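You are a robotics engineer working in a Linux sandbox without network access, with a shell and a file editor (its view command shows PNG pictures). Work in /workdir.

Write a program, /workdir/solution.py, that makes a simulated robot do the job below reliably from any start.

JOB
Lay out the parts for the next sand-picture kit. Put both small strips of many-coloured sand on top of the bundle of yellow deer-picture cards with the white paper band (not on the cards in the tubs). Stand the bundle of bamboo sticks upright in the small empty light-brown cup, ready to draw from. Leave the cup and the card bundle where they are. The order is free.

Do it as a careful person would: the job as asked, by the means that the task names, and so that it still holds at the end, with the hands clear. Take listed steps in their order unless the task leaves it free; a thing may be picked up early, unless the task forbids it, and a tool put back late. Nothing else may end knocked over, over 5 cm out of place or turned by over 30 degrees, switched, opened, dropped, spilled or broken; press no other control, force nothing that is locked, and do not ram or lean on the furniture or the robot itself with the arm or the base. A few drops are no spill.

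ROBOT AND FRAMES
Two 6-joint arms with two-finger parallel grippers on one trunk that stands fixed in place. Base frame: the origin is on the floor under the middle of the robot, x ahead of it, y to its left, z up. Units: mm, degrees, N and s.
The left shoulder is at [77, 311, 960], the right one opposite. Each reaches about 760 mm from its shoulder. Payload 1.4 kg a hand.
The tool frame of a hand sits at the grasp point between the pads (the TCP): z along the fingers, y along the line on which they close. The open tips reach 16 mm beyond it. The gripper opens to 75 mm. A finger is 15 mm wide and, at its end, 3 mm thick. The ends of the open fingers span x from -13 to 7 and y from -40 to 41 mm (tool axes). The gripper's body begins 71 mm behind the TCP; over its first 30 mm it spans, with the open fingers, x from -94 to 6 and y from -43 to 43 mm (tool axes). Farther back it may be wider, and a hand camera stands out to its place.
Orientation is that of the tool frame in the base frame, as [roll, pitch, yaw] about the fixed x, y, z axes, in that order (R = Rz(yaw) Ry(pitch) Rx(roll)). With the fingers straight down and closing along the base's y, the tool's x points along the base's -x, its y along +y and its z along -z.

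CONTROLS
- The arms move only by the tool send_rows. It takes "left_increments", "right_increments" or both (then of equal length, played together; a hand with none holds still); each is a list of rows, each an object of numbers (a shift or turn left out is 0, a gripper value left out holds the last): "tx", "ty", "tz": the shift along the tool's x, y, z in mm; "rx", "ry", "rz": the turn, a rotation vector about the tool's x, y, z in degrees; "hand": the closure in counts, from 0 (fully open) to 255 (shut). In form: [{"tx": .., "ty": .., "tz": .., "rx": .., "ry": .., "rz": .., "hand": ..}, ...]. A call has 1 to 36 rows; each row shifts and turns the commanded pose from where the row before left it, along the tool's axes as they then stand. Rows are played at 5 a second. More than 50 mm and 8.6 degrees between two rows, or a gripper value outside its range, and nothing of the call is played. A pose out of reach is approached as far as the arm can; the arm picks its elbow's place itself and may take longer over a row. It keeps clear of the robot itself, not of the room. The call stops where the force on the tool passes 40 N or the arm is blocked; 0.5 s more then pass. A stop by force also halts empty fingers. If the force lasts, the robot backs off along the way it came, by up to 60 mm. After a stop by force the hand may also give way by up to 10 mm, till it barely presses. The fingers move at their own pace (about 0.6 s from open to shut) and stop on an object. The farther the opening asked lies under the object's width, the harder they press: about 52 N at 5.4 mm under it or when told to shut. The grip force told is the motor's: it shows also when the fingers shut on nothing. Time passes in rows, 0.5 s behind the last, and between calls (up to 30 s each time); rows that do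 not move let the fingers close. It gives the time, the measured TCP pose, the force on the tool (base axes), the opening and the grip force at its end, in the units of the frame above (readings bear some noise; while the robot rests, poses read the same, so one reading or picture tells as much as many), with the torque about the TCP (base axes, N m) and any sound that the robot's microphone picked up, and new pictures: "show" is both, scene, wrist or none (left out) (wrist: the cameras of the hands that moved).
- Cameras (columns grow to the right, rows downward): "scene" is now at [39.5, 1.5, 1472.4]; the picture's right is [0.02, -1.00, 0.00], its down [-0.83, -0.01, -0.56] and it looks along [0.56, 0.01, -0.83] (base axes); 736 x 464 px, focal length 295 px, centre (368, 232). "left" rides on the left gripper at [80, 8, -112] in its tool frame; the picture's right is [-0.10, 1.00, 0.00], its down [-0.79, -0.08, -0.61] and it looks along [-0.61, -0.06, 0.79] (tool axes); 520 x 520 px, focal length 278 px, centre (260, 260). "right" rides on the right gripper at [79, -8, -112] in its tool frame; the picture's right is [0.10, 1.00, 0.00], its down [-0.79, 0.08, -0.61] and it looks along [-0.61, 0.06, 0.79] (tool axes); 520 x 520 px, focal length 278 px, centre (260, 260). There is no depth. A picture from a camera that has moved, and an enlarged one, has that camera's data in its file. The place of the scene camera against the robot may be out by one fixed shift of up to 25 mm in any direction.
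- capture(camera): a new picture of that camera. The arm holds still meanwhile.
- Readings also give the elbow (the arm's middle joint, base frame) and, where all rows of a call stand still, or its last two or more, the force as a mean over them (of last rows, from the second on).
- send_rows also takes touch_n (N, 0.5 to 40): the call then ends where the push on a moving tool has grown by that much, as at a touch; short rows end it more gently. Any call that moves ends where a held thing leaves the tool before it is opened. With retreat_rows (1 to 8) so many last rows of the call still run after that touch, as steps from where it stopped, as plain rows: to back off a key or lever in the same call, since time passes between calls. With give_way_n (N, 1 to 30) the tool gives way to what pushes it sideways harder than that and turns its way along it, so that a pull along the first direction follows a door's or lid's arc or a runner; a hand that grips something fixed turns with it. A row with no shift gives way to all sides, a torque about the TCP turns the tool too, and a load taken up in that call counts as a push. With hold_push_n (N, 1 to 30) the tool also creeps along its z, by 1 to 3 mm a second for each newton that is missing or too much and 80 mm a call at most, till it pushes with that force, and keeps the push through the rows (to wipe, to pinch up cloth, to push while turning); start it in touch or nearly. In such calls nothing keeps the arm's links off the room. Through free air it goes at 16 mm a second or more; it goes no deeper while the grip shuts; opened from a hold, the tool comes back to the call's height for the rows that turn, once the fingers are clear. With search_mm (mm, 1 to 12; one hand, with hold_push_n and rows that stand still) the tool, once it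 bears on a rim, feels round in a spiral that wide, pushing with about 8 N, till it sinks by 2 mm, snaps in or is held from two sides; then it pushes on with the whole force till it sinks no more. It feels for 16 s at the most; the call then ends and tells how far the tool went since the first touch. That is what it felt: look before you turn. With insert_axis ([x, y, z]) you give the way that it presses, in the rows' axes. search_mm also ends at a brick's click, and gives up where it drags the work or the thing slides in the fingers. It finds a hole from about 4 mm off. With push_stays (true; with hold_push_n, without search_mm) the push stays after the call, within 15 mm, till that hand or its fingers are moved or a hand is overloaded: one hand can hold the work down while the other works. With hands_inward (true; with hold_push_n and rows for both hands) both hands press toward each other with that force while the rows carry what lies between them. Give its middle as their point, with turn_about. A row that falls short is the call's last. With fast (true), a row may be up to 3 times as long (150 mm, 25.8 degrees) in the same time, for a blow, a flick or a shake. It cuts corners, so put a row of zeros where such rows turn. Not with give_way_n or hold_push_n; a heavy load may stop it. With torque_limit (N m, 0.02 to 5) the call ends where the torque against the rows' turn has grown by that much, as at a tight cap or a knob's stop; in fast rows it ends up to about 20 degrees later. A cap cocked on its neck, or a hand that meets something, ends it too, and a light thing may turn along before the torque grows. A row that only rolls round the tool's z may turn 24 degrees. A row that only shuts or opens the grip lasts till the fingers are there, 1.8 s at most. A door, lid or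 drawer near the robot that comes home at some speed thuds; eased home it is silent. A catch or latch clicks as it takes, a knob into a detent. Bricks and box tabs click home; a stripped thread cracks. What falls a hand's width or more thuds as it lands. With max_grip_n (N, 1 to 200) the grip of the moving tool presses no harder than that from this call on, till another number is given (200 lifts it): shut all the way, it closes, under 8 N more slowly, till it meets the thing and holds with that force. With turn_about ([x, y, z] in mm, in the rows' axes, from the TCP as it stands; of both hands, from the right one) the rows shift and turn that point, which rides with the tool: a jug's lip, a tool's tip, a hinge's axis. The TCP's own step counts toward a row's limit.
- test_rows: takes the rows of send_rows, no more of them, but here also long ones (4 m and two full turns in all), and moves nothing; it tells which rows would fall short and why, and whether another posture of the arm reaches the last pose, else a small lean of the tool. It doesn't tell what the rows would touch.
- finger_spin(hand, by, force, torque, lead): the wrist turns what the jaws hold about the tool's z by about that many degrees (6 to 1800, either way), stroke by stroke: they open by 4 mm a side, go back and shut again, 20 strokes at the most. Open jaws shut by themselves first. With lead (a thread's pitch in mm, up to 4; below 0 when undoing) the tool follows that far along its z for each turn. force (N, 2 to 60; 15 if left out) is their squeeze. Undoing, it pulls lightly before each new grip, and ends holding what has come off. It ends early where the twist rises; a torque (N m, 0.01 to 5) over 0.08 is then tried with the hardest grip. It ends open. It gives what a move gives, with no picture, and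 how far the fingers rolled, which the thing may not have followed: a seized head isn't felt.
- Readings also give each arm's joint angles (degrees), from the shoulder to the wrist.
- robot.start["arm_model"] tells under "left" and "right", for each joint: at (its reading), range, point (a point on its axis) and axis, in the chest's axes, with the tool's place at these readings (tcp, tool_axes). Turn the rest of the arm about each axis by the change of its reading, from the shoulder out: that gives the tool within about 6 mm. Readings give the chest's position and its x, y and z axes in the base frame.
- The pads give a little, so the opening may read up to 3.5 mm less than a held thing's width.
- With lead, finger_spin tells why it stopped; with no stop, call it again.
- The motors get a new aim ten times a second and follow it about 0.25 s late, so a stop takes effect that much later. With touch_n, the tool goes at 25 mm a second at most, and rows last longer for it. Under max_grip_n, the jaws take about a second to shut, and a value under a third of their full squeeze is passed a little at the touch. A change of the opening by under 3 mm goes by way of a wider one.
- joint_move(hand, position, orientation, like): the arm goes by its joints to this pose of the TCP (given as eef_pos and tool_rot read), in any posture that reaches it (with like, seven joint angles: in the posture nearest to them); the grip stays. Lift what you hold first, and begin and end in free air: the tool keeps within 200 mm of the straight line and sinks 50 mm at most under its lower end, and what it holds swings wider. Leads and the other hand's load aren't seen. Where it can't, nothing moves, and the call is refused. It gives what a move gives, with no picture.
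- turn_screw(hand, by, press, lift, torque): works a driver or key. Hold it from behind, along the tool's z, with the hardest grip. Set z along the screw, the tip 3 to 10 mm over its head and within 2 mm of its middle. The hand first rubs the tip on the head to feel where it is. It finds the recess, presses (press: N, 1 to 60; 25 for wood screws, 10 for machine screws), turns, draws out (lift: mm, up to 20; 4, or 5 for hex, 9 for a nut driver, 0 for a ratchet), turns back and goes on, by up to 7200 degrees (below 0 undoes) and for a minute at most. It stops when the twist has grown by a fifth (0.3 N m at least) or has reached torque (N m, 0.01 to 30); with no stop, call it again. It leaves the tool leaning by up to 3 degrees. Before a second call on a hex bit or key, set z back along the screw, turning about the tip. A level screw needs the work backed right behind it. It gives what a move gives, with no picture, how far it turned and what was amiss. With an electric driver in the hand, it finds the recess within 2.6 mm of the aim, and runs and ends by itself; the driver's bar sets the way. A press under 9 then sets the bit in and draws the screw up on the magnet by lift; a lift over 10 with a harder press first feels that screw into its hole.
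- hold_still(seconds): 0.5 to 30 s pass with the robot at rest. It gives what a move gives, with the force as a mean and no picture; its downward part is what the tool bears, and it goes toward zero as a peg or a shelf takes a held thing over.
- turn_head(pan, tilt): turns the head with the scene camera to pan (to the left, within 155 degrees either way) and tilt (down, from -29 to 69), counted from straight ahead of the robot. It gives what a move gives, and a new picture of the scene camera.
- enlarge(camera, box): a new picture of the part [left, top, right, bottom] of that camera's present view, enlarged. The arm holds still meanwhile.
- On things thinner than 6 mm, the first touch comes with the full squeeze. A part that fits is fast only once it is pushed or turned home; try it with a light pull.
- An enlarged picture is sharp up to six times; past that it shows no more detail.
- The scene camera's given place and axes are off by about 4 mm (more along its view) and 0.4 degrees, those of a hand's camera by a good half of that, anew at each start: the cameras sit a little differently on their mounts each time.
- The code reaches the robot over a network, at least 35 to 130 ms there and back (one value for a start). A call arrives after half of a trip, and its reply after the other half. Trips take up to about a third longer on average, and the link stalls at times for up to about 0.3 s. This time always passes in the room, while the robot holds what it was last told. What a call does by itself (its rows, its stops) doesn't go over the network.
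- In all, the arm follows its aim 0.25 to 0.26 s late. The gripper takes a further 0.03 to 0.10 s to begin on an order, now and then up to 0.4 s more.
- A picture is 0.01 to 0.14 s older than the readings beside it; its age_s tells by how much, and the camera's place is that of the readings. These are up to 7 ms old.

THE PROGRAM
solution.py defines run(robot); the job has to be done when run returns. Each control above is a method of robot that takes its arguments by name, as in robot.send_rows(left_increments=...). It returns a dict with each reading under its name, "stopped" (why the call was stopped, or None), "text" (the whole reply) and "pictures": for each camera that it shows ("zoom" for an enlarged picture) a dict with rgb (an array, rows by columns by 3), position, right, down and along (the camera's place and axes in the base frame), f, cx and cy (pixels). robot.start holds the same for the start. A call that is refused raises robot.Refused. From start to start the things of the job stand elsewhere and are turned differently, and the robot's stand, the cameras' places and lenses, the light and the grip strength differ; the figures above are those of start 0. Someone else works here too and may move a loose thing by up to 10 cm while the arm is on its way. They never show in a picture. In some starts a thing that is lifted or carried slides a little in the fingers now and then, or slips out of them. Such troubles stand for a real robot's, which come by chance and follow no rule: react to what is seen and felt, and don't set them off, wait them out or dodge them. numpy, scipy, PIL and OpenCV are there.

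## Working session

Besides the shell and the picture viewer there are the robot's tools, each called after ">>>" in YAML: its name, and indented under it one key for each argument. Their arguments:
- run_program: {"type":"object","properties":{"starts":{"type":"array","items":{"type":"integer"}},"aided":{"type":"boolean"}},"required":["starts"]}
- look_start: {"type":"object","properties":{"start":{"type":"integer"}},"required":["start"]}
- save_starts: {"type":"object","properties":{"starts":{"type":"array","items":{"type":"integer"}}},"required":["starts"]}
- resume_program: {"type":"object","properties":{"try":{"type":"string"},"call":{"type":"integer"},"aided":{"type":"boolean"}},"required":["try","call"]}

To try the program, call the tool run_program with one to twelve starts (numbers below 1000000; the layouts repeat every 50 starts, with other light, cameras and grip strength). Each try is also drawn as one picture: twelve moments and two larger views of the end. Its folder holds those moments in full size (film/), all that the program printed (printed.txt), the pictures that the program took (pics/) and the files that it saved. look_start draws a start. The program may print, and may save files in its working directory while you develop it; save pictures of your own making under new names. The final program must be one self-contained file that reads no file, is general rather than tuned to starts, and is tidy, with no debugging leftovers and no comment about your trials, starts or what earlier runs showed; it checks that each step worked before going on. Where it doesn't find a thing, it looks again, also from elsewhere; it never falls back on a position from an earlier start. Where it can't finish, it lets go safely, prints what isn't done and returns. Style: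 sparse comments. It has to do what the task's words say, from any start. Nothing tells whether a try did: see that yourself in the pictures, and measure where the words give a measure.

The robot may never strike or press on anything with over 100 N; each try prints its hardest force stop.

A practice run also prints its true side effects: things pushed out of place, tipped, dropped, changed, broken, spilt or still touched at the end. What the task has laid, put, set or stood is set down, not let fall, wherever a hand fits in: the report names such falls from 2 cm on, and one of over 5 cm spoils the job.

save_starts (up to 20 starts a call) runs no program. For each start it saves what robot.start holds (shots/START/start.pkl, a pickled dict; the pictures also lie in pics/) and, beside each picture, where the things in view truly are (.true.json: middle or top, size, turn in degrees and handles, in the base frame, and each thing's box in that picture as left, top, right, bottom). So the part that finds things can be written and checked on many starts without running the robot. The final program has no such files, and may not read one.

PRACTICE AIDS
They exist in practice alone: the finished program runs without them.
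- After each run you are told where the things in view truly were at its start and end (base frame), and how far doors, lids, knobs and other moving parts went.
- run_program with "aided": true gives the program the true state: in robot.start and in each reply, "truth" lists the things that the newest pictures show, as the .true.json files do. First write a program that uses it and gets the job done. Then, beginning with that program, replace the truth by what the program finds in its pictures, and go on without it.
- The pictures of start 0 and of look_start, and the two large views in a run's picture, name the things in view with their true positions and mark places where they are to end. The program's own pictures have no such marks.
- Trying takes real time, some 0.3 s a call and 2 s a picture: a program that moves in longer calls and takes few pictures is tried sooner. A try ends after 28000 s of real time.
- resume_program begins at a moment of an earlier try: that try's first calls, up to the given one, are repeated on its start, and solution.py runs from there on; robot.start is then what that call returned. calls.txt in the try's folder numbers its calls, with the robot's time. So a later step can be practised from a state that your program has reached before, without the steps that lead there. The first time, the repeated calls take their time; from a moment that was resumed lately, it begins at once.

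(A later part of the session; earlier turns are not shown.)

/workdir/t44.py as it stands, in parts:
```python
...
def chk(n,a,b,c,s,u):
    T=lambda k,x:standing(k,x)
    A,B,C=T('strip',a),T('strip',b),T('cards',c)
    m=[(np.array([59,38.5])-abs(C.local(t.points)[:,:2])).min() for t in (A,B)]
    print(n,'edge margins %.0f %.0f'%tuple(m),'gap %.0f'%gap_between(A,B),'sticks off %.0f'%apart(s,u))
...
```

>>> run_program:
  starts: [220,222,223,225,226,227,228,229,230,231,232,233]

```text
start 220: the program ran to its end; ended at 154 s after 98 calls; force stops 0; side effects: none; picture: runs/061_start220/film.png
truly, at the start (base frame, mm): sand strip middle [684.0, 34.0, 763.0], turned 149.0 degrees; card bundle middle [344.0, -80.0, 770.0], turned 104.0 degrees; sand strip middle [515.0, -178.0, 763.0], turned -23.0 degrees; stick bundle middle [482.0, -323.0, 792.0], turned 148.0 degrees; stick cup top [443.0, -246.0, 764.0], turned 67.0 degrees; stick cup middle [443.0, -246.0, 784.0], turned 67.0 degrees; green mat middle [598.0, 436.0, 761.0]; top stock drawer middle [490.0, -170.0, 614.0], slid to 0.0 (shut 0.0, open 475.0); small usb plug middle [446.0, 727.0, 763.0], turned -30.0 degrees
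truly, at the end (base frame, mm): sand strip middle [341.0, -56.0, 783.0], turned 43.0 degrees; card bundle middle [344.0, -80.0, 770.0], turned 104.0 degrees; sand strip middle [351.0, -105.0, 783.0], turned 14.0 degrees; stick bundle middle [441.0, -245.0, 796.0], turned 163.0 degrees; stick cup top [443.0, -246.0, 764.0], turned 67.0 degrees
truly, parts that move: top stock drawer slides from 0 (shut) to 475 (open) mm: 0 at the start, 0 to 0 on the way, 0 at the end; second stock drawer slides from 0 (shut) to 475 (open) mm: 0 at the start, 0 to 0 on the way, 0 at the end

start 222: the program ran to its end; ended at 195 s after 126 calls; force stops 0; side effects: none; picture: runs/061_start222/film.png
truly, at the start (base frame, mm): sand strip middle [622.0, 98.0, 763.0], turned 120.0 degrees; card bundle middle [381.0, -60.0, 770.0], turned -96.0 degrees; sand strip middle [654.0, 6.0, 763.0], turned -89.0 degrees; stick bundle middle [357.0, -450.0, 792.0], turned 94.0 degrees; stick cup top [389.0, -203.0, 764.0], turned 164.0 degrees; stick cup middle [389.0, -203.0, 784.0], turned 164.0 degrees; green mat middle [548.0, 436.0, 761.0]; small usb plug middle [396.0, 727.0, 763.0], turned -30.0 degrees; top stock drawer middle [440.0, -170.0, 614.0], slid to 0.0 (shut 0.0, open 475.0)
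truly, at the end (base frame, mm): sand strip middle [375.0, -87.0, 783.0], turned 173.0 degrees; card bundle middle [381.0, -60.0, 770.0], turned -96.0 degrees; sand strip middle [383.0, -39.0, 783.0], turned -6.0 degrees; stick bundle middle [385.0, -205.0, 796.0], turned 139.0 degrees; stick cup top [388.0, -203.0, 764.0], turned 164.0 degrees
truly, parts that move: top stock drawer slides from 0 (shut) to 475 (open) mm: 0 at the start, 0 to 0 on the way, 0 at the end

start 223: the program ran to its end; ended at 143 s after 91 calls; force stops 0; side effects: none; picture: runs/061_start223/film.png
truly, at the start (base frame, mm): sand strip middle [667.0, 157.0, 763.0], turned 73.0 degrees; card bundle middle [452.0, 43.0, 770.0], turned -28.0 degrees; sand strip middle [581.0, 75.0, 763.0], turned 39.0 degrees; stick bundle middle [489.0, -174.0, 792.0], turned -138.0 degrees; stick cup top [384.0, -203.0, 764.0], turned -60.0 degrees; stick cup middle [384.0, -203.0, 784.0], turned -60.0 degrees; green mat middle [598.0, 386.0, 761.0]
truly, at the end (base frame, mm): sand strip middle [475.0, 31.0, 783.0], turned 64.0 degrees; card bundle middle [452.0, 43.0, 770.0], turned -28.0 degrees; sand strip middle [427.0, 55.0, 783.0], turned 62.0 degrees; stick bundle middle [380.0, -204.0, 796.0], turned -138.0 degrees; stick cup top [383.0, -203.0, 764.0], turned -60.0 degrees
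truly, parts that move: top stock drawer slides from 0 (shut) to 475 (open) mm: 0 at the start, 0 to 0 on the way, 0 at the end; second stock drawer slides from 0 (shut) to 475 (open) mm: 0 at the start, 0 to 0 on the way, 0 at the end

start 225: the program ran to its end; ended at 144 s after 93 calls; force stops 0; side effects: none; picture: runs/061_start225/film.png
truly, at the start (base frame, mm): sand strip middle [465.0, 104.0, 763.0], turned -19.0 degrees; card bundle middle [243.0, 124.0, 770.0], turned -155.0 degrees; sand strip middle [471.0, -16.0, 763.0], turned 34.0 degrees; stick bundle middle [446.0, -185.0, 792.0], turned -32.0 degrees; stick cup top [250.0, -89.0, 764.0], turned 140.0 degrees; stick cup middle [250.0, -89.0, 784.0], turned 140.0 degrees; green mat middle [548.0, 436.0, 761.0]; small usb plug middle [396.0, 727.0, 763.0], turned -30.0 degrees
truly, at the end (base frame, mm): sand strip middle [223.0, 119.0, 783.0], turned -66.0 degrees; card bundle middle [243.0, 124.0, 770.0], turned -155.0 degrees; sand strip middle [262.0, 134.0, 783.0], turned 115.0 degrees; stick bundle middle [244.0, -89.0, 796.0], turned -1.0 degrees
truly, parts that move: top stock drawer slides from 0 (shut) to 475 (open) mm: 0 at the start, 0 to 0 on the way, 0 at the end

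start 226: the program ran to its end; ended at 164 s after 107 calls; force stops 0; side effects: none; picture: runs/061_start226/film.png
truly, at the start (base frame, mm): sand strip middle [454.0, 239.0, 763.0], turned 29.0 degrees; card bundle middle [379.0, 33.0, 770.0], turned -62.0 degrees; sand strip middle [607.0, 155.0, 763.0], turned 83.0 degrees; stick bundle middle [539.0, -250.0, 792.0], turned 145.0 degrees; stick cup top [624.0, -140.0, 764.0], turned 21.0 degrees; green mat middle [362.0, 413.0, 761.0]; small usb plug middle [48.0, 512.0, 763.0], turned 15.0 degrees; usb lead middle [85.0, 627.0, 762.0]; stick cup middle [624.0, -140.0, 784.0], turned 21.0 degrees
truly, at the end (base frame, mm): sand strip middle [365.0, 51.0, 783.0], turned 29.0 degrees; card bundle middle [379.0, 33.0, 770.0], turned -62.0 degrees; sand strip middle [386.0, 18.0, 783.0], turned 28.0 degrees; stick bundle middle [626.0, -139.0, 796.0], turned 160.0 degrees; stick cup top [625.0, -140.0, 764.0], turned 21.0 degrees; usb lead middle [85.0, 627.0, 762.0]; green mat middle [362.0, 413.0, 761.0]
truly, parts that move: top stock drawer slides from 0 (shut) to 475 (open) mm: 0 at the start, 0 to 0 on the way, 0 at the end; second stock drawer slides from 0 (shut) to 475 (open) mm: 0 at the start, 0 to 0 on the way, 0 at the end

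start 227: the program ran to its end; ended at 150 s after 95 calls; force stops 0; side effects: none; picture: runs/061_start227/film.png
truly, at the start (base frame, mm): sand strip middle [437.0, 290.0, 763.0], turned -90.0 degrees; card bundle middle [331.0, 176.0, 770.0], turned 112.0 degrees; sand strip middle [569.0, 100.0, 763.0], turned -5.0 degrees; stick bundle middle [409.0, -238.0, 792.0], turned 21.0 degrees; stick cup top [456.0, -87.0, 764.0], turned 92.0 degrees; stick cup middle [456.0, -87.0, 784.0], turned 92.0 degrees; top stock drawer middle [540.0, -70.0, 614.0], slid to 0.0 (shut 0.0, open 475.0)
truly, at the end (base frame, mm): sand strip middle [320.0, 203.0, 783.0], turned 23.0 degrees; card bundle middle [331.0, 176.0, 770.0], turned 112.0 degrees; sand strip middle [336.0, 164.0, 783.0], turned 22.0 degrees; stick bundle middle [455.0, -85.0, 796.0], turned 37.0 degrees; stick cup top [456.0, -87.0, 764.0], turned 92.0 degrees
truly, parts that move: top stock drawer slides from 0 (shut) to 475 (open) mm: 0 at the start, 0 to 0 on the way, 0 at the end; second stock drawer slides from 0 (shut) to 475 (open) mm: 0 at the start, 0 to 0 on the way, 0 at the end

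start 228: the program ran to its end; ended at 145 s after 92 calls; force stops 0; side effects: none; picture: runs/061_start228/film.png
truly, at the start (base frame, mm): sand strip middle [510.0, 238.0, 763.0], turned 26.0 degrees; card bundle middle [253.0, 77.0, 770.0], turned 128.0 degrees; sand strip middle [517.0, 124.0, 763.0], turned -114.0 degrees; stick bundle middle [420.0, -223.0, 792.0], turned 3.0 degrees; stick cup top [352.0, -69.0, 764.0], turned -49.0 degrees; stick cup middle [352.0, -69.0, 784.0], turned -49.0 degrees; small usb plug middle [396.0, 727.0, 763.0], turned -30.0 degrees; green mat middle [548.0, 436.0, 761.0]
truly, at the end (base frame, mm): sand strip middle [260.0, 65.0, 783.0], turned 38.0 degrees; card bundle middle [253.0, 77.0, 770.0], turned 128.0 degrees; sand strip middle [234.0, 98.0, 783.0], turned -141.0 degrees; stick bundle middle [352.0, -68.0, 796.0], turned 18.0 degrees; stick cup top [352.0, -69.0, 764.0], turned -49.0 degrees

start 229: the program ran to its end; ended at 147 s after 98 calls; force stops 0; side effects: none; picture: runs/061_start229/film.png
truly, at the start (base frame, mm): sand strip middle [521.0, 171.0, 763.0], turned 12.0 degrees; card bundle middle [288.0, 54.0, 770.0], turned 85.0 degrees; sand strip middle [585.0, 103.0, 763.0], turned 59.0 degrees; stick bundle middle [448.0, -153.0, 792.0], turned -79.0 degrees; stick cup top [481.0, -19.0, 764.0], turned 100.0 degrees; stick cup middle [481.0, -19.0, 784.0], turned 100.0 degrees; top stock drawer middle [490.0, -120.0, 614.0], slid to 0.0 (shut 0.0, open 475.0); green mat middle [598.0, 486.0, 761.0]; small usb plug middle [446.0, 777.0, 763.0], turned -30.0 degrees
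truly, at the end (base frame, mm): sand strip middle [288.0, 82.0, 783.0], turned -6.0 degrees; card bundle middle [288.0, 54.0, 770.0], turned 85.0 degrees; sand strip middle [285.0, 42.0, 783.0], turned -5.0 degrees; stick bundle middle [481.0, -19.0, 796.0], turned -64.0 degrees; stick cup top [481.0, -19.0, 764.0], turned 100.0 degrees
truly, parts that move: top stock drawer slides from 0 (shut) to 475 (open) mm: 0 at the start, 0 to 0 on the way, 0 at the end; second stock drawer slides from 0 (shut) to 475 (open) mm: 0 at the start, 0 to 0 on the way, 0 at the end

start 230: the program ran to its end; ended at 145 s after 96 calls; force stops 0; side effects: none; picture: runs/061_start230/film.png
truly, at the start (base frame, mm): sand strip middle [462.0, 241.0, 763.0], turned -156.0 degrees; card bundle middle [368.0, 15.0, 770.0], turned 31.0 degrees; sand strip middle [498.0, -46.0, 763.0], turned -140.0 degrees; stick bundle middle [445.0, -268.0, 792.0], turned -159.0 degrees; stick cup top [330.0, -187.0, 764.0], turned -173.0 degrees; stick cup middle [330.0, -187.0, 784.0], turned -173.0 degrees; green mat middle [548.0, 436.0, 761.0]; small usb plug middle [396.0, 727.0, 763.0], turned -30.0 degrees
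truly, at the end (base frame, mm): sand strip middle [381.0, 24.0, 783.0], turned 121.0 degrees; card bundle middle [368.0, 15.0, 770.0], turned 31.0 degrees; sand strip middle [344.0, -7.0, 783.0], turned -58.0 degrees; stick bundle middle [328.0, -186.0, 796.0], turned -128.0 degrees; stick cup top [330.0, -187.0, 764.0], turned -173.0 degrees

start 231: the program ran to its end; ended at 144 s after 92 calls; force stops 0; side effects: none; picture: runs/061_start231/film.png
truly, at the start (base frame, mm): sand strip middle [482.0, 9.0, 763.0], turned 178.0 degrees; card bundle middle [342.0, -99.0, 770.0], turned 25.0 degrees; sand strip middle [577.0, -77.0, 763.0], turned -100.0 degrees; stick bundle middle [395.0, -384.0, 792.0], turned -65.0 degrees; stick cup top [455.0, -248.0, 764.0], turned -46.0 degrees; stick cup middle [455.0, -248.0, 784.0], turned -46.0 degrees; green mat middle [548.0, 436.0, 761.0]
truly, at the end (base frame, mm): sand strip middle [316.0, -110.0, 783.0], turned 115.0 degrees; card bundle middle [342.0, -99.0, 770.0], turned 25.0 degrees; sand strip middle [357.0, -94.0, 783.0], turned -64.0 degrees; stick bundle middle [455.0, -248.0, 796.0], turned -35.0 degrees; stick cup top [455.0, -248.0, 764.0], turned -46.0 degrees

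start 232: the program ran to its end; ended at 190 s after 122 calls; force stops 0; side effects: none; picture: runs/061_start232/film.png
truly, at the start (base frame, mm): sand strip middle [495.0, 51.0, 763.0], turned 47.0 degrees; card bundle middle [417.0, -92.0, 770.0], turned 149.0 degrees; sand strip middle [567.0, 25.0, 763.0], turned -13.0 degrees; stick bundle middle [447.0, -282.0, 792.0], turned -8.0 degrees; stick cup top [410.0, -198.0, 764.0], turned -7.0 degrees; stick cup middle [410.0, -198.0, 784.0], turned -7.0 degrees; green mat middle [548.0, 436.0, 761.0]; small usb plug middle [396.0, 727.0, 763.0], turned -30.0 degrees
truly, at the end (base frame, mm): sand strip middle [407.0, -86.0, 783.0], turned 59.0 degrees; card bundle middle [418.0, -93.0, 770.0], turned 149.0 degrees; sand strip middle [441.0, -108.0, 783.0], turned 58.0 degrees; stick bundle middle [408.0, -197.0, 796.0], turned 7.0 degrees; stick cup top [410.0, -198.0, 764.0], turned -7.0 degrees
Trying again: the sand strip slipped out of the fingers.

start 233: the program ran to its end; ended at 138 s after 91 calls; force stops 0; side effects: none; picture: runs/061_start233/film.png
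truly, at the start (base frame, mm): sand strip middle [480.0, 213.0, 763.0], turned -45.0 degrees; card bundle middle [395.0, 84.0, 770.0], turned 81.0 degrees; sand strip middle [485.0, -148.0, 763.0], turned 21.0 degrees; stick bundle middle [406.0, -302.0, 792.0], turned -156.0 degrees; stick cup top [376.0, -110.0, 764.0], turned -140.0 degrees; stick cup middle [376.0, -110.0, 784.0], turned -140.0 degrees; green mat middle [548.0, 486.0, 761.0]; top stock drawer middle [440.0, -120.0, 614.0], slid to 0.0 (shut 0.0, open 475.0)
truly, at the end (base frame, mm): sand strip middle [396.0, 113.0, 783.0], turned -9.0 degrees; card bundle middle [395.0, 84.0, 770.0], turned 81.0 degrees; sand strip middle [388.0, 71.0, 783.0], turned -9.0 degrees; stick bundle middle [374.0, -112.0, 796.0], turned -126.0 degrees; stick cup top [376.0, -110.0, 764.0], turned -140.0 degrees
truly, parts that move: top stock drawer slides from 0 (shut) to 475 (open) mm: 0 at the start, 0 to 0 on the way, 0 at the end
```

View /workdir/runs/061_start225/film.png

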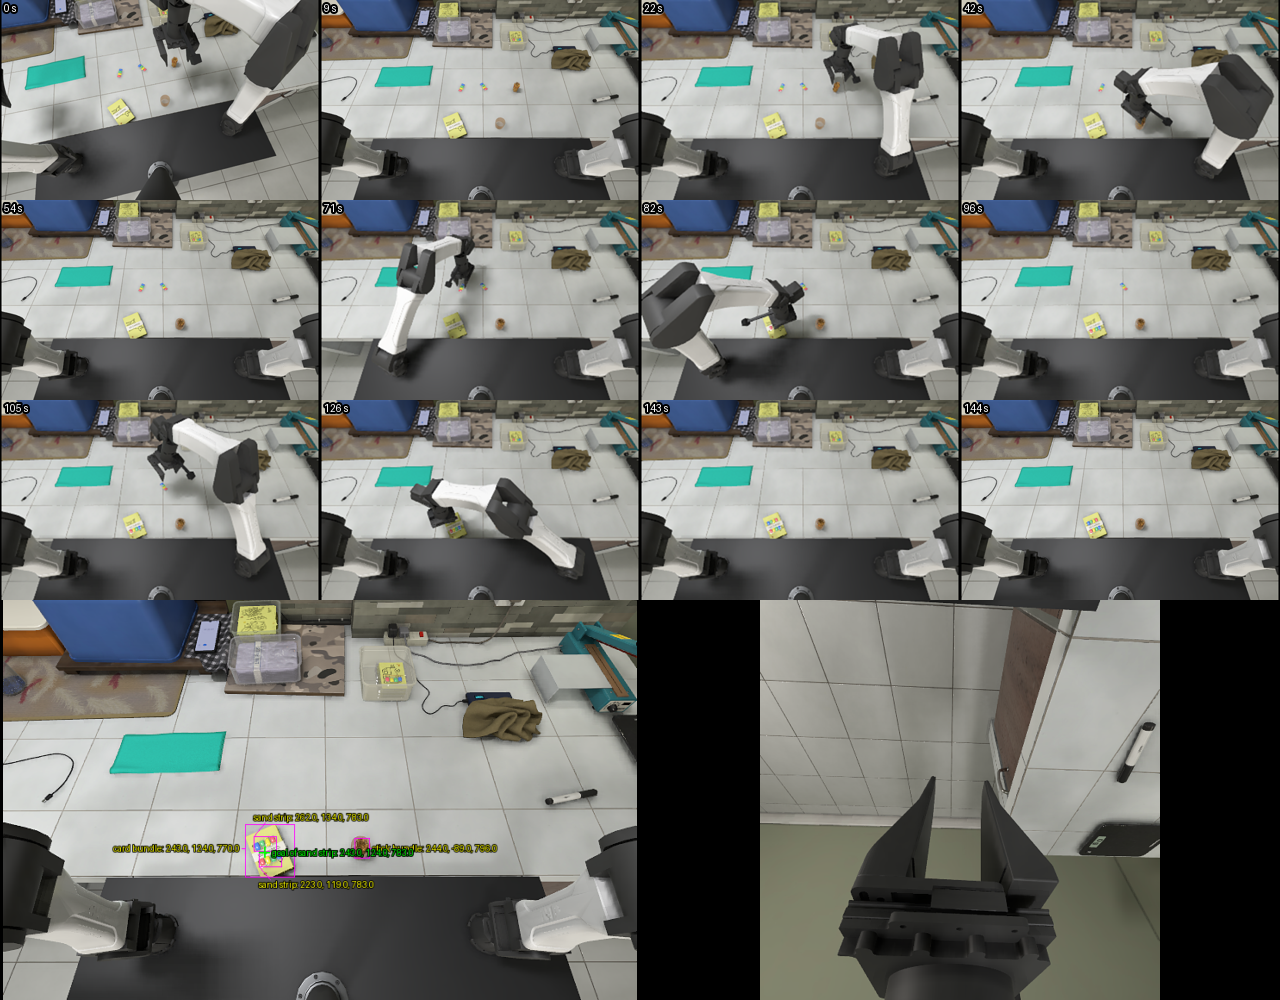

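>>> run_program:
  starts: [234,235,236,237,238,239,240,241,242,243,244,246]

```text
start 234: the program ran to its end; ended at 189 s after 119 calls; force stops 0; side effects: none; picture: runs/062_start234/film.png
truly, at the start (base frame, mm): sand strip middle [460.0, 24.0, 763.0], turned -109.0 degrees; card bundle middle [326.0, 97.0, 770.0], turned -101.0 degrees; sand strip middle [662.0, -86.0, 763.0], turned 68.0 degrees; stick bundle middle [369.0, -215.0, 792.0], turned 136.0 degrees; stick cup top [335.0, -100.0, 764.0], turned 34.0 degrees; stick cup middle [335.0, -100.0, 784.0], turned 34.0 degrees; green mat middle [548.0, 436.0, 761.0]; small usb plug middle [396.0, 727.0, 763.0], turned -30.0 degrees
truly, at the end (base frame, mm): sand strip middle [330.0, 127.0, 783.0], turned -11.0 degrees; card bundle middle [326.0, 97.0, 770.0], turned -101.0 degrees; sand strip middle [321.0, 78.0, 783.0], turned 138.0 degrees; stick bundle middle [335.0, -100.0, 796.0], turned 151.0 degrees; stick cup top [335.0, -100.0, 764.0], turned 34.0 degrees

start 235: the program ran to its end; ended at 141 s after 93 calls; force stops 0; side effects: none; picture: runs/062_start235/film.png
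truly, at the start (base frame, mm): sand strip middle [537.0, 241.0, 763.0], turned 169.0 degrees; card bundle middle [300.0, 144.0, 770.0], turned 180.0 degrees; sand strip middle [548.0, 102.0, 763.0], turned 176.0 degrees; stick bundle middle [286.0, -148.0, 792.0], turned -154.0 degrees; stick cup top [289.0, -39.0, 764.0], turned -84.0 degrees; stick cup middle [289.0, -39.0, 784.0], turned -84.0 degrees; top stock drawer middle [440.0, -120.0, 614.0], slid to 0.0 (shut 0.0, open 475.0); green mat middle [548.0, 486.0, 761.0]; small usb plug middle [396.0, 777.0, 763.0], turned -30.0 degrees
truly, at the end (base frame, mm): sand strip middle [312.0, 147.0, 783.0], turned 90.0 degrees; card bundle middle [300.0, 144.0, 770.0], turned 180.0 degrees; sand strip middle [270.0, 145.0, 783.0], turned 89.0 degrees; stick bundle middle [288.0, -38.0, 796.0], turned -139.0 degrees; stick cup top [289.0, -39.0, 764.0], turned -84.0 degrees
truly, parts that move: top stock drawer slides from 0 (shut) to 475 (open) mm: 0 at the start, 0 to 0 on the way, 0 at the end

start 236: the program ran to its end; ended at 149 s after 96 calls; force stops 0; side effects: none; picture: runs/062_start236/film.png
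truly, at the start (base frame, mm): sand strip middle [613.0, 231.0, 763.0], turned 44.0 degrees; card bundle middle [416.0, -121.0, 770.0], turned 60.0 degrees; sand strip middle [560.0, 46.0, 763.0], turned 125.0 degrees; stick bundle middle [420.0, -254.0, 792.0], turned 8.0 degrees; stick cup top [309.0, -231.0, 764.0], turned 32.0 degrees; stick cup middle [309.0, -231.0, 784.0], turned 32.0 degrees; green mat middle [548.0, 486.0, 761.0]; small usb plug middle [396.0, 777.0, 763.0], turned -30.0 degrees
truly, at the end (base frame, mm): sand strip middle [403.0, -139.0, 783.0], turned -30.0 degrees; card bundle middle [416.0, -121.0, 770.0], turned 60.0 degrees; sand strip middle [428.0, -103.0, 783.0], turned 149.0 degrees; stick bundle middle [311.0, -229.0, 796.0], turned 8.0 degrees; stick cup top [309.0, -231.0, 764.0], turned 32.0 degrees

start 237: the program ran to its end; ended at 145 s after 99 calls; force stops 0; side effects: none; picture: runs/062_start237/film.png
truly, at the start (base frame, mm): sand strip middle [632.0, 90.0, 763.0], turned 154.0 degrees; card bundle middle [466.0, 142.0, 770.0], turned -43.0 degrees; sand strip middle [665.0, -87.0, 763.0], turned 45.0 degrees; stick bundle middle [404.0, -377.0, 792.0], turned 69.0 degrees; stick cup top [496.0, -173.0, 764.0], turned 31.0 degrees; stick cup middle [496.0, -173.0, 784.0], turned 31.0 degrees; top stock drawer middle [490.0, -170.0, 614.0], slid to 0.0 (shut 0.0, open 475.0)
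truly, at the end (base frame, mm): sand strip middle [445.0, 155.0, 783.0], turned -133.0 degrees; card bundle middle [466.0, 142.0, 770.0], turned -43.0 degrees; sand strip middle [479.0, 129.0, 783.0], turned 48.0 degrees; stick bundle middle [495.0, -172.0, 796.0], turned 99.0 degrees; stick cup top [496.0, -173.0, 764.0], turned 31.0 degrees
truly, parts that move: top stock drawer slides from 0 (shut) to 475 (open) mm: 0 at the start, 0 to 0 on the way, 0 at the end; second stock drawer slides from 0 (shut) to 475 (open) mm: 0 at the start, 0 to 0 on the way, 0 at the end

start 238: the program ran to its end; ended at 174 s after 105 calls; force stops 0; side effects: none; picture: runs/062_start238/film.png
truly, at the start (base frame, mm): sand strip middle [368.0, 283.0, 763.0], turned -45.0 degrees; card bundle middle [383.0, 23.0, 770.0], turned -36.0 degrees; sand strip middle [462.0, 293.0, 763.0], turned -168.0 degrees; stick bundle middle [586.0, -202.0, 792.0], turned 37.0 degrees; stick cup top [511.0, 48.0, 764.0], turned 69.0 degrees; stick cup middle [511.0, 48.0, 784.0], turned 69.0 degrees; green mat middle [291.0, 554.0, 761.0]
truly, at the end (base frame, mm): sand strip middle [362.0, 40.0, 783.0], turned -126.0 degrees; card bundle middle [383.0, 23.0, 770.0], turned -36.0 degrees; sand strip middle [399.0, 16.0, 783.0], turned 54.0 degrees; stick bundle middle [511.0, 48.0, 796.0], turned 73.0 degrees; stick cup top [511.0, 48.0, 764.0], turned 69.0 degrees; small usb plug middle [-22.0, 653.0, 763.0], turned 15.0 degrees; green mat middle [291.0, 554.0, 761.0]
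truly, parts that move: top stock drawer slides from 0 (shut) to 475 (open) mm: 0 at the start, 0 to 0 on the way, 0 at the end; second stock drawer slides from 0 (shut) to 475 (open) mm: 0 at the start, 0 to 0 on the way, 0 at the end

start 239: the program ran to its end; ended at 150 s after 95 calls; force stops 0; side effects: none; picture: runs/062_start239/film.png
truly, at the start (base frame, mm): sand strip middle [606.0, 181.0, 763.0], turned -91.0 degrees; card bundle middle [448.0, 127.0, 770.0], turned 74.0 degrees; sand strip middle [614.0, 96.0, 763.0], turned 126.0 degrees; stick bundle middle [418.0, -312.0, 792.0], turned -44.0 degrees; stick cup top [464.0, -71.0, 764.0], turned -147.0 degrees; stick cup middle [464.0, -71.0, 784.0], turned -147.0 degrees
truly, at the end (base frame, mm): sand strip middle [443.0, 102.0, 783.0], turned 164.0 degrees; card bundle middle [448.0, 127.0, 770.0], turned 74.0 degrees; sand strip middle [453.0, 146.0, 783.0], turned 164.0 degrees; stick bundle middle [466.0, -70.0, 796.0], turned -13.0 degrees; stick cup top [464.0, -71.0, 764.0], turned -147.0 degrees
truly, parts that move: top stock drawer slides from 0 (shut) to 475 (open) mm: 0 at the start, 0 to 0 on the way, 0 at the end; second stock drawer slides from 0 (shut) to 475 (open) mm: 0 at the start, 0 to 0 on the way, 0 at the end

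start 240: the program ran to its end; ended at 156 s after 104 calls; force stops 0; side effects: none; picture: runs/062_start240/film.png
truly, at the start (base frame, mm): sand strip middle [633.0, 185.0, 763.0], turned -125.0 degrees; card bundle middle [283.0, 11.0, 770.0], turned 176.0 degrees; sand strip middle [577.0, -77.0, 763.0], turned -25.0 degrees; stick bundle middle [381.0, -237.0, 792.0], turned -121.0 degrees; stick cup top [375.0, -158.0, 764.0], turned -115.0 degrees; stick cup middle [375.0, -158.0, 784.0], turned -115.0 degrees; green mat middle [548.0, 436.0, 761.0]; small usb plug middle [396.0, 727.0, 763.0], turned -30.0 degrees
truly, at the end (base frame, mm): sand strip middle [294.0, 12.0, 783.0], turned 85.0 degrees; card bundle middle [283.0, 11.0, 770.0], turned 176.0 degrees; sand strip middle [254.0, 10.0, 783.0], turned 87.0 degrees; stick bundle middle [375.0, -157.0, 796.0], turned -121.0 degrees; stick cup top [375.0, -158.0, 764.0], turned -115.0 degrees

start 241: the program ran to its end; ended at 195 s after 118 calls; force stops 0; side effects: none; picture: runs/062_start241/film.png
truly, at the start (base frame, mm): sand strip middle [543.0, 157.0, 763.0], turned 128.0 degrees; card bundle middle [300.0, 3.0, 770.0], turned -171.0 degrees; sand strip middle [673.0, 5.0, 763.0], turned -54.0 degrees; stick bundle middle [430.0, -398.0, 792.0], turned -111.0 degrees; stick cup top [437.0, -86.0, 764.0], turned 95.0 degrees; stick cup middle [437.0, -86.0, 784.0], turned 95.0 degrees; green mat middle [548.0, 486.0, 761.0]; small usb plug middle [396.0, 777.0, 763.0], turned -30.0 degrees; top stock drawer middle [440.0, -120.0, 614.0], slid to 0.0 (shut 0.0, open 475.0)
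truly, at the end (base frame, mm): sand strip middle [272.0, 0.0, 783.0], turned 99.0 degrees; card bundle middle [300.0, 3.0, 770.0], turned -171.0 degrees; sand strip middle [315.0, 8.0, 783.0], turned -82.0 degrees; stick bundle middle [436.0, -87.0, 796.0], turned -66.0 degrees; stick cup top [437.0, -86.0, 764.0], turned 95.0 degrees
truly, parts that move: top stock drawer slides from 0 (shut) to 475 (open) mm: 0 at the start, 0 to 0 on the way, 0 at the end

start 242: the program ran to its end; ended at 241 s after 145 calls; force stops 0; side effects: none; picture: runs/062_start242/film.png
truly, at the start (base frame, mm): sand strip middle [595.0, 45.0, 763.0], turned -155.0 degrees; card bundle middle [451.0, -2.0, 770.0], turned -56.0 degrees; sand strip middle [694.0, -39.0, 763.0], turned 91.0 degrees; stick bundle middle [415.0, -525.0, 792.0], turned 90.0 degrees; stick cup top [498.0, -229.0, 764.0], turned -68.0 degrees; stick cup middle [498.0, -229.0, 784.0], turned -68.0 degrees; green mat middle [598.0, 386.0, 761.0]; small usb plug middle [446.0, 677.0, 763.0], turned -30.0 degrees
truly, at the end (base frame, mm): sand strip middle [460.0, -21.0, 783.0], turned -147.0 degrees; card bundle middle [451.0, -2.0, 770.0], turned -56.0 degrees; sand strip middle [440.0, 15.0, 783.0], turned 33.0 degrees; stick bundle middle [496.0, -229.0, 796.0], turned 121.0 degrees; stick cup top [498.0, -229.0, 764.0], turned -68.0 degrees
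truly, parts that move: top stock drawer slides from 0 (shut) to 475 (open) mm: 0 at the start, 0 to 0 on the way, 0 at the end; second stock drawer slides from 0 (shut) to 475 (open) mm: 0 at the start, 0 to 0 on the way, 0 at the end

start 243: the program ran to its end; ended at 150 s after 92 calls; force stops 0; side effects: none; picture: runs/062_start243/film.png
truly, at the start (base frame, mm): sand strip middle [544.0, 245.0, 763.0], turned 100.0 degrees; card bundle middle [314.0, 106.0, 770.0], turned 172.0 degrees; sand strip middle [531.0, 44.0, 763.0], turned 89.0 degrees; stick bundle middle [440.0, -100.0, 792.0], turned 93.0 degrees; stick cup top [354.0, -153.0, 764.0], turned 87.0 degrees; stick cup middle [354.0, -153.0, 784.0], turned 87.0 degrees; small usb plug middle [396.0, 727.0, 763.0], turned -30.0 degrees; green mat middle [548.0, 436.0, 761.0]
truly, at the end (base frame, mm): sand strip middle [337.0, 105.0, 783.0], turned 82.0 degrees; card bundle middle [314.0, 106.0, 770.0], turned 172.0 degrees; sand strip middle [288.0, 112.0, 783.0], turned 81.0 degrees; stick bundle middle [352.0, -152.0, 796.0], turned 78.0 degrees; stick cup top [353.0, -153.0, 764.0], turned 88.0 degrees

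start 244: the program ran to its end; ended at 149 s after 98 calls; force stops 0; side effects: none; picture: runs/062_start244/film.png
truly, at the start (base frame, mm): sand strip middle [609.0, 114.0, 763.0], turned 7.0 degrees; card bundle middle [430.0, -142.0, 770.0], turned -146.0 degrees; sand strip middle [592.0, 50.0, 763.0], turned -50.0 degrees; stick bundle middle [381.0, -393.0, 792.0], turned 55.0 degrees; stick cup top [324.0, -150.0, 764.0], turned 86.0 degrees; stick cup middle [324.0, -150.0, 784.0], turned 86.0 degrees; green mat middle [548.0, 436.0, 761.0]; small usb plug middle [396.0, 727.0, 763.0], turned -30.0 degrees
truly, at the end (base frame, mm): sand strip middle [438.0, -129.0, 783.0], turned -57.0 degrees; card bundle middle [430.0, -142.0, 770.0], turned -146.0 degrees; sand strip middle [405.0, -157.0, 783.0], turned -56.0 degrees; stick bundle middle [323.0, -150.0, 796.0], turned 100.0 degrees; stick cup top [324.0, -150.0, 764.0], turned 86.0 degrees

start 246: the program ran to its end; ended at 150 s after 96 calls; force stops 0; side effects: none; picture: runs/062_start246/film.png
truly, at the start (base frame, mm): sand strip middle [636.0, 289.0, 763.0], turned -91.0 degrees; card bundle middle [467.0, 187.0, 770.0], turned 100.0 degrees; sand strip middle [513.0, 65.0, 763.0], turned -76.0 degrees; stick cup top [508.0, -62.0, 764.0], turned -106.0 degrees; stick cup middle [508.0, -62.0, 784.0], turned -106.0 degrees; top stock drawer middle [490.0, -120.0, 614.0], slid to 0.0 (shut 0.0, open 475.0); small usb plug middle [446.0, 777.0, 763.0], turned -30.0 degrees; green mat middle [598.0, 486.0, 761.0]
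truly, at the end (base frame, mm): sand strip middle [468.0, 174.0, 783.0], turned -170.0 degrees; card bundle middle [467.0, 187.0, 770.0], turned 100.0 degrees; sand strip middle [463.0, 216.0, 783.0], turned 9.0 degrees; stick bundle middle [508.0, -60.0, 796.0], turned -54.0 degrees; stick cup top [508.0, -62.0, 764.0], turned -106.0 degrees
truly, parts that move: top stock drawer slides from 0 (shut) to 475 (open) mm: 0 at the start, 0 to 0 on the way, 0 at the end; second stock drawer slides from 0 (shut) to 475 (open) mm: 0 at the start, 0 to 0 on the way, 0 at the end
```

```bash
cd /workdir; cat > t59.py <<'EOF'
from t44 import chk
chk(220,(341,-56,43),(351,-105,14),(344,-80,104),(441,-245),(443,-246))
chk(222,(375,-87,173),(383,-39,-6),(381,-60,-96),(385,-205),(388,-203))
chk(223,(475,31,64),(427,55,62),(452,43,-28),(380,-204),(383,-203))
chk(225,(223,119,-66),(262,134,115),(243,124,-155),(244,-89),(250,-89))
chk(226,(365,51,29),(386,18,28),(379,33,-62),(626,-139),(625,-140))
chk(227,(320,203,23),(336,164,22),(331,176,112),(455,-85),(456,-87))
chk(228,(260,65,38),(234,98,-141),(253,77,128),(352,-68),(352,-69))
chk(229,(288,82,-6),(285,42,-5),(288,54,85),(481,-19),(481,-19))
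chk(230,(381,24,121),(344,-7,-58),(368,15,31),(328,-186),(330,-187))
chk(231,(316,-110,115),(357,-94,-64),(342,-99,25),(455,-248),(455,-248))
chk(232,(407,-86,59),(441,-108,58),(418,-93,149),(408,-197),(410,-198))
chk(233,(396,113,-9),(388,71,-9),(395,84,81),(374,-112),(376,-110))
chk(234,(330,127,-11),(321,78,138),(326,97,-101),(335,-100),(335,-100))
chk(235,(312,147,90),(270,145,89),(300,144,180),(288,-38),(289,-39))
chk(236,(403,-139,-30),(428,-103,149),(416,-121,60),(311,-229),(309,-231))
chk(237,(445,155,-133),(479,129,48),(466,142,-43),(495,-172),(496,-173))
chk(238,(362,40,-126),(399,16,54),(383,23,-36),(511,48),(511,48))
chk(239,(443,102,164),(453,146,164),(448,127,74),(466,-70),(464,-71))
chk(240,(294,12,85),(254,10,87),(283,11,176),(375,-157),(375,-158))
chk(241,(272,0,99),(315,8,-82),(300,3,-171),(436,-87),(437,-86))
chk(242,(460,-21,-147),(440,15,33),(451,-2,-56),(496,-229),(498,-229))
chk(243,(337,105,82),(288,112,81),(314,106,172),(352,-152),(353,-153))
chk(244,(438,-129,-57),(405,-157,-56),(430,-142,-146),(323,-150),(324,-150))
chk(246,(468,174,-170),(463,216,9),(467,187,100),(508,-60),(508,-62))
EOF
python3 t59.py | paste - - ; cmp solution.py solution_v5_final.py
```

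```text
220 edge margins 6 11 gap 15 sticks off 2	222 edge margins 8 11 gap 25 sticks off 4
223 edge margins 11 10 gap 30 sticks off 3	225 edge margins 7 10 gap 18 sticks off 6
226 edge margins 7 11 gap 16 sticks off 1	227 edge margins 11 11 gap 19 sticks off 2
228 edge margins 10 9 gap 19 sticks off 1	229 edge margins 9 10 gap 17 sticks off 0
230 edge margins 10 5 gap 24 sticks off 2	231 edge margins 10 9 gap 20 sticks off 0
232 edge margins 11 10 gap 17 sticks off 2	233 edge margins 8 7 gap 20 sticks off 3
234 edge margins 10 8 gap 15 sticks off 0	235 edge margins 8 10 gap 19 sticks off 1
236 edge margins 9 10 gap 20 sticks off 3	237 edge margins 7 11 gap 19 sticks off 1
238 edge margins 10 8 gap 21 sticks off 0	239 edge margins 9 11 gap 22 sticks off 2
240 edge margins 10 8 gap 16 sticks off 1	241 edge margins 10 9 gap 20 sticks off 1
242 edge margins 8 11 gap 18 sticks off 2	243 edge margins 9 9 gap 26 sticks off 1
244 edge margins 5 10 gap 20 sticks off 1	246 edge margins 10 10 gap 19 sticks off 2
```

>>> run_program:
  starts: [247,248,300,301,303,305,307,311,317,321,345,349]

```text
start 247: the program ran to its end; ended at 138 s after 92 calls; force stops 0; side effects: none; picture: runs/063_start247/film.png
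truly, at the start (base frame, mm): sand strip middle [331.0, 478.0, 763.0], turned 78.0 degrees; card bundle middle [230.0, 291.0, 770.0], turned -32.0 degrees; sand strip middle [523.0, 360.0, 763.0], turned -6.0 degrees; stick bundle middle [379.0, 16.0, 792.0], turned -77.0 degrees; stick cup top [431.0, 146.0, 764.0], turned -6.0 degrees; stick cup middle [431.0, 146.0, 784.0], turned -6.0 degrees; top stock drawer middle [431.0, 191.0, 614.0], slid to 0.0 (shut 0.0, open 475.0); clear bag middle [506.0, 719.0, 830.0]; green mat middle [79.0, 696.0, 761.0]; clear bag middle [536.0, 712.0, 829.0]; clear bag middle [536.0, 712.0, 829.0]
truly, at the end (base frame, mm): sand strip middle [228.0, 292.0, 783.0], turned 58.0 degrees; card bundle middle [230.0, 291.0, 770.0], turned -32.0 degrees; sand strip middle [262.0, 272.0, 783.0], turned 58.0 degrees; stick bundle middle [430.0, 146.0, 796.0], turned -47.0 degrees; stick cup top [431.0, 146.0, 764.0], turned -6.0 degrees; green mat middle [79.0, 696.0, 761.0]
truly, parts that move: top stock drawer slides from 0 (shut) to 475 (open) mm: 0 at the start, 0 to 0 on the way, 0 at the end; second stock drawer slides from 0 (shut) to 475 (open) mm: 0 at the start, 0 to 0 on the way, 0 at the end

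start 248: the program ran to its end; ended at 153 s after 96 calls; force stops 0; side effects: none; picture: runs/063_start248/film.png
truly, at the start (base frame, mm): sand strip middle [535.0, 201.0, 763.0], turned 170.0 degrees; card bundle middle [387.0, 33.0, 770.0], turned -148.0 degrees; sand strip middle [593.0, 24.0, 763.0], turned 6.0 degrees; stick bundle middle [386.0, -361.0, 792.0], turned -148.0 degrees; stick cup top [455.0, -193.0, 764.0], turned -177.0 degrees; stick cup middle [455.0, -193.0, 784.0], turned -177.0 degrees; green mat middle [548.0, 436.0, 761.0]; small usb plug middle [396.0, 727.0, 763.0], turned -30.0 degrees
truly, at the end (base frame, mm): sand strip middle [399.0, 41.0, 783.0], turned 122.0 degrees; card bundle middle [387.0, 33.0, 770.0], turned -148.0 degrees; sand strip middle [363.0, 18.0, 783.0], turned -59.0 degrees; stick bundle middle [454.0, -193.0, 796.0], turned -117.0 degrees; stick cup top [455.0, -193.0, 764.0], turned -177.0 degrees

start 300: the program ran to its end; ended at 143 s after 93 calls; force stops 0; side effects: none; picture: runs/063_start300/film.png
truly, at the start (base frame, mm): sand strip middle [635.0, 292.0, 763.0], turned -120.0 degrees; card bundle middle [438.0, 96.0, 770.0], turned -102.0 degrees; sand strip middle [612.0, 49.0, 763.0], turned -66.0 degrees; stick bundle middle [409.0, -224.0, 792.0], turned 177.0 degrees; stick cup top [535.0, -171.0, 764.0], turned -93.0 degrees; stick cup middle [535.0, -171.0, 784.0], turned -93.0 degrees
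truly, at the end (base frame, mm): sand strip middle [430.0, 75.0, 783.0], turned 168.0 degrees; card bundle middle [438.0, 96.0, 770.0], turned -102.0 degrees; sand strip middle [440.0, 123.0, 783.0], turned -13.0 degrees; stick bundle middle [533.0, -171.0, 796.0], turned 177.0 degrees; stick cup top [535.0, -171.0, 764.0], turned -93.0 degrees
truly, parts that move: top stock drawer slides from 0 (shut) to 475 (open) mm: 0 at the start, 0 to 0 on the way, 0 at the end; second stock drawer slides from 0 (shut) to 475 (open) mm: 0 at the start, 0 to 0 on the way, 0 at the end

start 301: the program ran to its end; ended at 171 s after 94 calls; force stops 0; side effects: none; picture: runs/063_start301/film.png
truly, at the start (base frame, mm): sand strip middle [290.0, 475.0, 763.0], turned 8.0 degrees; card bundle middle [201.0, 279.0, 770.0], turned 17.0 degrees; sand strip middle [343.0, 374.0, 763.0], turned 36.0 degrees; stick bundle middle [363.0, 35.0, 792.0], turned 89.0 degrees; stick cup top [442.0, 162.0, 764.0], turned 27.0 degrees; stick cup middle [442.0, 162.0, 784.0], turned 27.0 degrees; top stock drawer middle [467.0, 226.0, 614.0], slid to 0.0 (shut 0.0, open 475.0)
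truly, at the end (base frame, mm): sand strip middle [196.0, 276.0, 783.0], turned -73.0 degrees; card bundle middle [201.0, 279.0, 770.0], turned 17.0 degrees; sand strip middle [237.0, 289.0, 783.0], turned -71.0 degrees; stick bundle middle [441.0, 164.0, 796.0], turned 120.0 degrees; stick cup top [442.0, 162.0, 764.0], turned 27.0 degrees
truly, parts that move: top stock drawer slides from 0 (shut) to 475 (open) mm: 0 at the start, 0 to 0 on the way, 0 at the end; second stock drawer slides from 0 (shut) to 475 (open) mm: 0 at the start, 0 to 0 on the way, 0 at the end

start 303: the program ran to its end; ended at 154 s after 102 calls; force stops 0; side effects: none; picture: runs/063_start303/film.png
truly, at the start (base frame, mm): sand strip middle [489.0, 190.0, 763.0], turned -90.0 degrees; card bundle middle [419.0, 42.0, 770.0], turned 78.0 degrees; sand strip middle [598.0, 109.0, 763.0], turned 13.0 degrees; stick bundle middle [445.0, -250.0, 792.0], turned 174.0 degrees; stick cup top [485.0, -140.0, 764.0], turned -175.0 degrees; stick cup middle [485.0, -140.0, 784.0], turned -175.0 degrees; small usb plug middle [496.0, 727.0, 763.0], turned -30.0 degrees; top stock drawer middle [540.0, -170.0, 614.0], slid to 0.0 (shut 0.0, open 475.0)
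truly, at the end (base frame, mm): sand strip middle [420.0, 71.0, 783.0], turned -12.0 degrees; card bundle middle [419.0, 42.0, 770.0], turned 78.0 degrees; sand strip middle [414.0, 30.0, 783.0], turned -13.0 degrees; stick bundle middle [483.0, -142.0, 796.0], turned 174.0 degrees; stick cup top [485.0, -140.0, 764.0], turned -175.0 degrees
truly, parts that move: top stock drawer slides from 0 (shut) to 475 (open) mm: 0 at the start, 0 to 0 on the way, 0 at the end; second stock drawer slides from 0 (shut) to 475 (open) mm: 0 at the start, 0 to 0 on the way, 0 at the end

start 305: the program ran to its end; ended at 207 s after 98 calls; force stops 0; side effects: none; picture: runs/063_start305/film.png
truly, at the start (base frame, mm): sand strip middle [223.0, 544.0, 763.0], turned 25.0 degrees; card bundle middle [161.0, 431.0, 770.0], turned -21.0 degrees; sand strip middle [320.0, 424.0, 763.0], turned 76.0 degrees; stick bundle middle [469.0, -26.0, 792.0], turned 75.0 degrees; stick cup top [260.0, 206.0, 764.0], turned -170.0 degrees; stick cup middle [260.0, 206.0, 784.0], turned -170.0 degrees; top stock drawer middle [467.0, 226.0, 614.0], slid to 0.0 (shut 0.0, open 475.0)
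truly, at the end (base frame, mm): sand strip middle [191.0, 419.0, 783.0], turned -96.0 degrees; card bundle middle [161.0, 431.0, 770.0], turned -21.0 degrees; sand strip middle [142.0, 461.0, 783.0], turned 158.0 degrees; stick bundle middle [259.0, 207.0, 796.0], turned 90.0 degrees; stick cup top [260.0, 206.0, 764.0], turned -170.0 degrees; green mat middle [114.0, 731.0, 761.0]
truly, parts that move: top stock drawer slides from 0 (shut) to 475 (open) mm: 0 at the start, 0 to 0 on the way, 0 at the end; second stock drawer slides from 0 (shut) to 475 (open) mm: 0 at the start, 0 to 0 on the way, 0 at the end

start 307: the program ran to its end; ended at 153 s after 100 calls; force stops 0; side effects: none; picture: runs/063_start307/film.png
truly, at the start (base frame, mm): sand strip middle [669.0, 97.0, 763.0], turned 150.0 degrees; card bundle middle [410.0, 42.0, 770.0], turned 159.0 degrees; sand strip middle [519.0, -7.0, 763.0], turned -1.0 degrees; stick bundle middle [441.0, -228.0, 792.0], turned 65.0 degrees; stick cup top [499.0, -122.0, 764.0], turned 19.0 degrees; stick cup middle [499.0, -122.0, 784.0], turned 19.0 degrees; green mat middle [598.0, 436.0, 761.0]; small usb plug middle [446.0, 727.0, 763.0], turned -30.0 degrees; top stock drawer middle [490.0, -170.0, 614.0], slid to 0.0 (shut 0.0, open 475.0)
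truly, at the end (base frame, mm): sand strip middle [422.0, 41.0, 783.0], turned 69.0 degrees; card bundle middle [410.0, 42.0, 770.0], turned 159.0 degrees; sand strip middle [381.0, 50.0, 783.0], turned 70.0 degrees; stick bundle middle [497.0, -121.0, 796.0], turned 65.0 degrees; stick cup top [499.0, -122.0, 764.0], turned 19.0 degrees
truly, parts that move: top stock drawer slides from 0 (shut) to 475 (open) mm: 0 at the start, 0 to 0 on the way, 0 at the end; second stock drawer slides from 0 (shut) to 475 (open) mm: 0 at the start, 0 to 0 on the way, 0 at the end

start 311: the program ran to its end; ended at 144 s after 95 calls; force stops 0; side effects: none; picture: runs/063_start311/film.png
truly, at the start (base frame, mm): sand strip middle [431.0, 290.0, 763.0], turned -90.0 degrees; card bundle middle [376.0, 141.0, 770.0], turned 65.0 degrees; sand strip middle [461.0, 140.0, 763.0], turned -90.0 degrees; stick bundle middle [385.0, -267.0, 792.0], turned -50.0 degrees; stick cup top [476.0, -9.0, 764.0], turned -96.0 degrees; stick cup middle [476.0, -9.0, 784.0], turned -96.0 degrees
truly, at the end (base frame, mm): sand strip middle [372.0, 128.0, 783.0], turned -26.0 degrees; card bundle middle [376.0, 141.0, 770.0], turned 65.0 degrees; sand strip middle [385.0, 169.0, 783.0], turned -25.0 degrees; stick bundle middle [476.0, -9.0, 796.0], turned -20.0 degrees; stick cup top [476.0, -9.0, 764.0], turned -96.0 degrees
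truly, parts that move: top stock drawer slides from 0 (shut) to 475 (open) mm: 0 at the start, 0 to 0 on the way, 0 at the end; second stock drawer slides from 0 (shut) to 475 (open) mm: 0 at the start, 0 to 0 on the way, 0 at the end

start 317: the program ran to its end; ended at 154 s after 98 calls; force stops 0; side effects: none; picture: runs/063_start317/film.png
truly, at the start (base frame, mm): sand strip middle [625.0, 285.0, 763.0], turned 75.0 degrees; card bundle middle [399.0, 257.0, 770.0], turned 174.0 degrees; sand strip middle [674.0, 2.0, 763.0], turned -35.0 degrees; stick bundle middle [451.0, -321.0, 792.0], turned 30.0 degrees; stick cup top [509.0, -111.0, 764.0], turned -170.0 degrees; stick cup middle [509.0, -111.0, 784.0], turned -170.0 degrees
truly, at the end (base frame, mm): sand strip middle [419.0, 257.0, 783.0], turned 85.0 degrees; card bundle middle [399.0, 257.0, 770.0], turned 174.0 degrees; sand strip middle [368.0, 262.0, 783.0], turned -79.0 degrees; stick bundle middle [508.0, -112.0, 796.0], turned 60.0 degrees; stick cup top [509.0, -111.0, 764.0], turned -170.0 degrees
truly, parts that move: top stock drawer slides from 0 (shut) to 475 (open) mm: 0 at the start, 0 to 0 on the way, 0 at the end; second stock drawer slides from 0 (shut) to 475 (open) mm: 0 at the start, 0 to 0 on the way, 0 at the end

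start 321: the program ran to its end; ended at 164 s after 109 calls; force stops 0; side effects: none; picture: runs/063_start321/film.png
truly, at the start (base frame, mm): sand strip middle [549.0, 60.0, 763.0], turned 168.0 degrees; card bundle middle [394.0, -103.0, 770.0], turned 154.0 degrees; sand strip middle [642.0, -141.0, 763.0], turned 41.0 degrees; stick bundle middle [377.0, -362.0, 792.0], turned -19.0 degrees; stick cup top [440.0, -283.0, 764.0], turned -62.0 degrees; stick cup middle [440.0, -283.0, 784.0], turned -62.0 degrees; green mat middle [548.0, 436.0, 761.0]; small usb plug middle [396.0, 727.0, 763.0], turned -30.0 degrees
truly, at the end (base frame, mm): sand strip middle [371.0, -91.0, 783.0], turned 64.0 degrees; card bundle middle [394.0, -103.0, 770.0], turned 154.0 degrees; sand strip middle [412.0, -114.0, 783.0], turned 64.0 degrees; stick bundle middle [438.0, -282.0, 796.0], turned -4.0 degrees; stick cup top [440.0, -283.0, 764.0], turned -62.0 degrees

start 345: the program ran to its end; ended at 282 s after 168 calls; force stops 0; side effects: none; picture: runs/063_start345/film.png
truly, at the start (base frame, mm): sand strip middle [681.0, 251.0, 763.0], turned 83.0 degrees; card bundle middle [479.0, 174.0, 770.0], turned 60.0 degrees; sand strip middle [775.0, 152.0, 763.0], turned -42.0 degrees; stick bundle middle [443.0, -268.0, 792.0], turned 167.0 degrees; stick cup top [568.0, -134.0, 764.0], turned -58.0 degrees; stick cup middle [568.0, -134.0, 784.0], turned -58.0 degrees
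truly, at the end (base frame, mm): sand strip middle [493.0, 197.0, 783.0], turned 150.0 degrees; card bundle middle [479.0, 174.0, 770.0], turned 60.0 degrees; sand strip middle [473.0, 164.0, 783.0], turned -30.0 degrees; stick bundle middle [569.0, -134.0, 796.0], turned -178.0 degrees; stick cup top [568.0, -134.0, 764.0], turned -58.0 degrees
truly, parts that move: top stock drawer slides from 0 (shut) to 475 (open) mm: 0 at the start, 0 to 0 on the way, 0 at the end; second stock drawer slides from 0 (shut) to 475 (open) mm: 0 at the start, 0 to 0 on the way, 0 at the end

start 349: the program ran to its end; ended at 239 s after 147 calls; force stops 0; side effects: none; picture: runs/063_start349/film.png
truly, at the start (base frame, mm): sand strip middle [708.0, 1.0, 763.0], turned -98.0 degrees; card bundle middle [419.0, -43.0, 770.0], turned -146.0 degrees; sand strip middle [681.0, -146.0, 763.0], turned -153.0 degrees; stick bundle middle [459.0, -539.0, 792.0], turned 0.0 degrees; stick cup top [502.0, -180.0, 764.0], turned 37.0 degrees; stick cup middle [502.0, -180.0, 784.0], turned 37.0 degrees; green mat middle [598.0, 386.0, 761.0]; small usb plug middle [446.0, 677.0, 763.0], turned -30.0 degrees; top stock drawer middle [490.0, -220.0, 614.0], slid to 0.0 (shut 0.0, open 475.0)
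truly, at the end (base frame, mm): sand strip middle [421.0, -39.0, 783.0], turned -55.0 degrees; card bundle middle [419.0, -43.0, 770.0], turned -146.0 degrees; sand strip middle [393.0, -63.0, 783.0], turned -69.0 degrees; stick bundle middle [500.0, -180.0, 796.0], turned 45.0 degrees; stick cup top [502.0, -180.0, 764.0], turned 37.0 degrees
truly, parts that move: top stock drawer slides from 0 (shut) to 475 (open) mm: 0 at the start, 0 to 0 on the way, 0 at the end; second stock drawer slides from 0 (shut) to 475 (open) mm: 0 at the start, 0 to 0 on the way, 0 at the end
```

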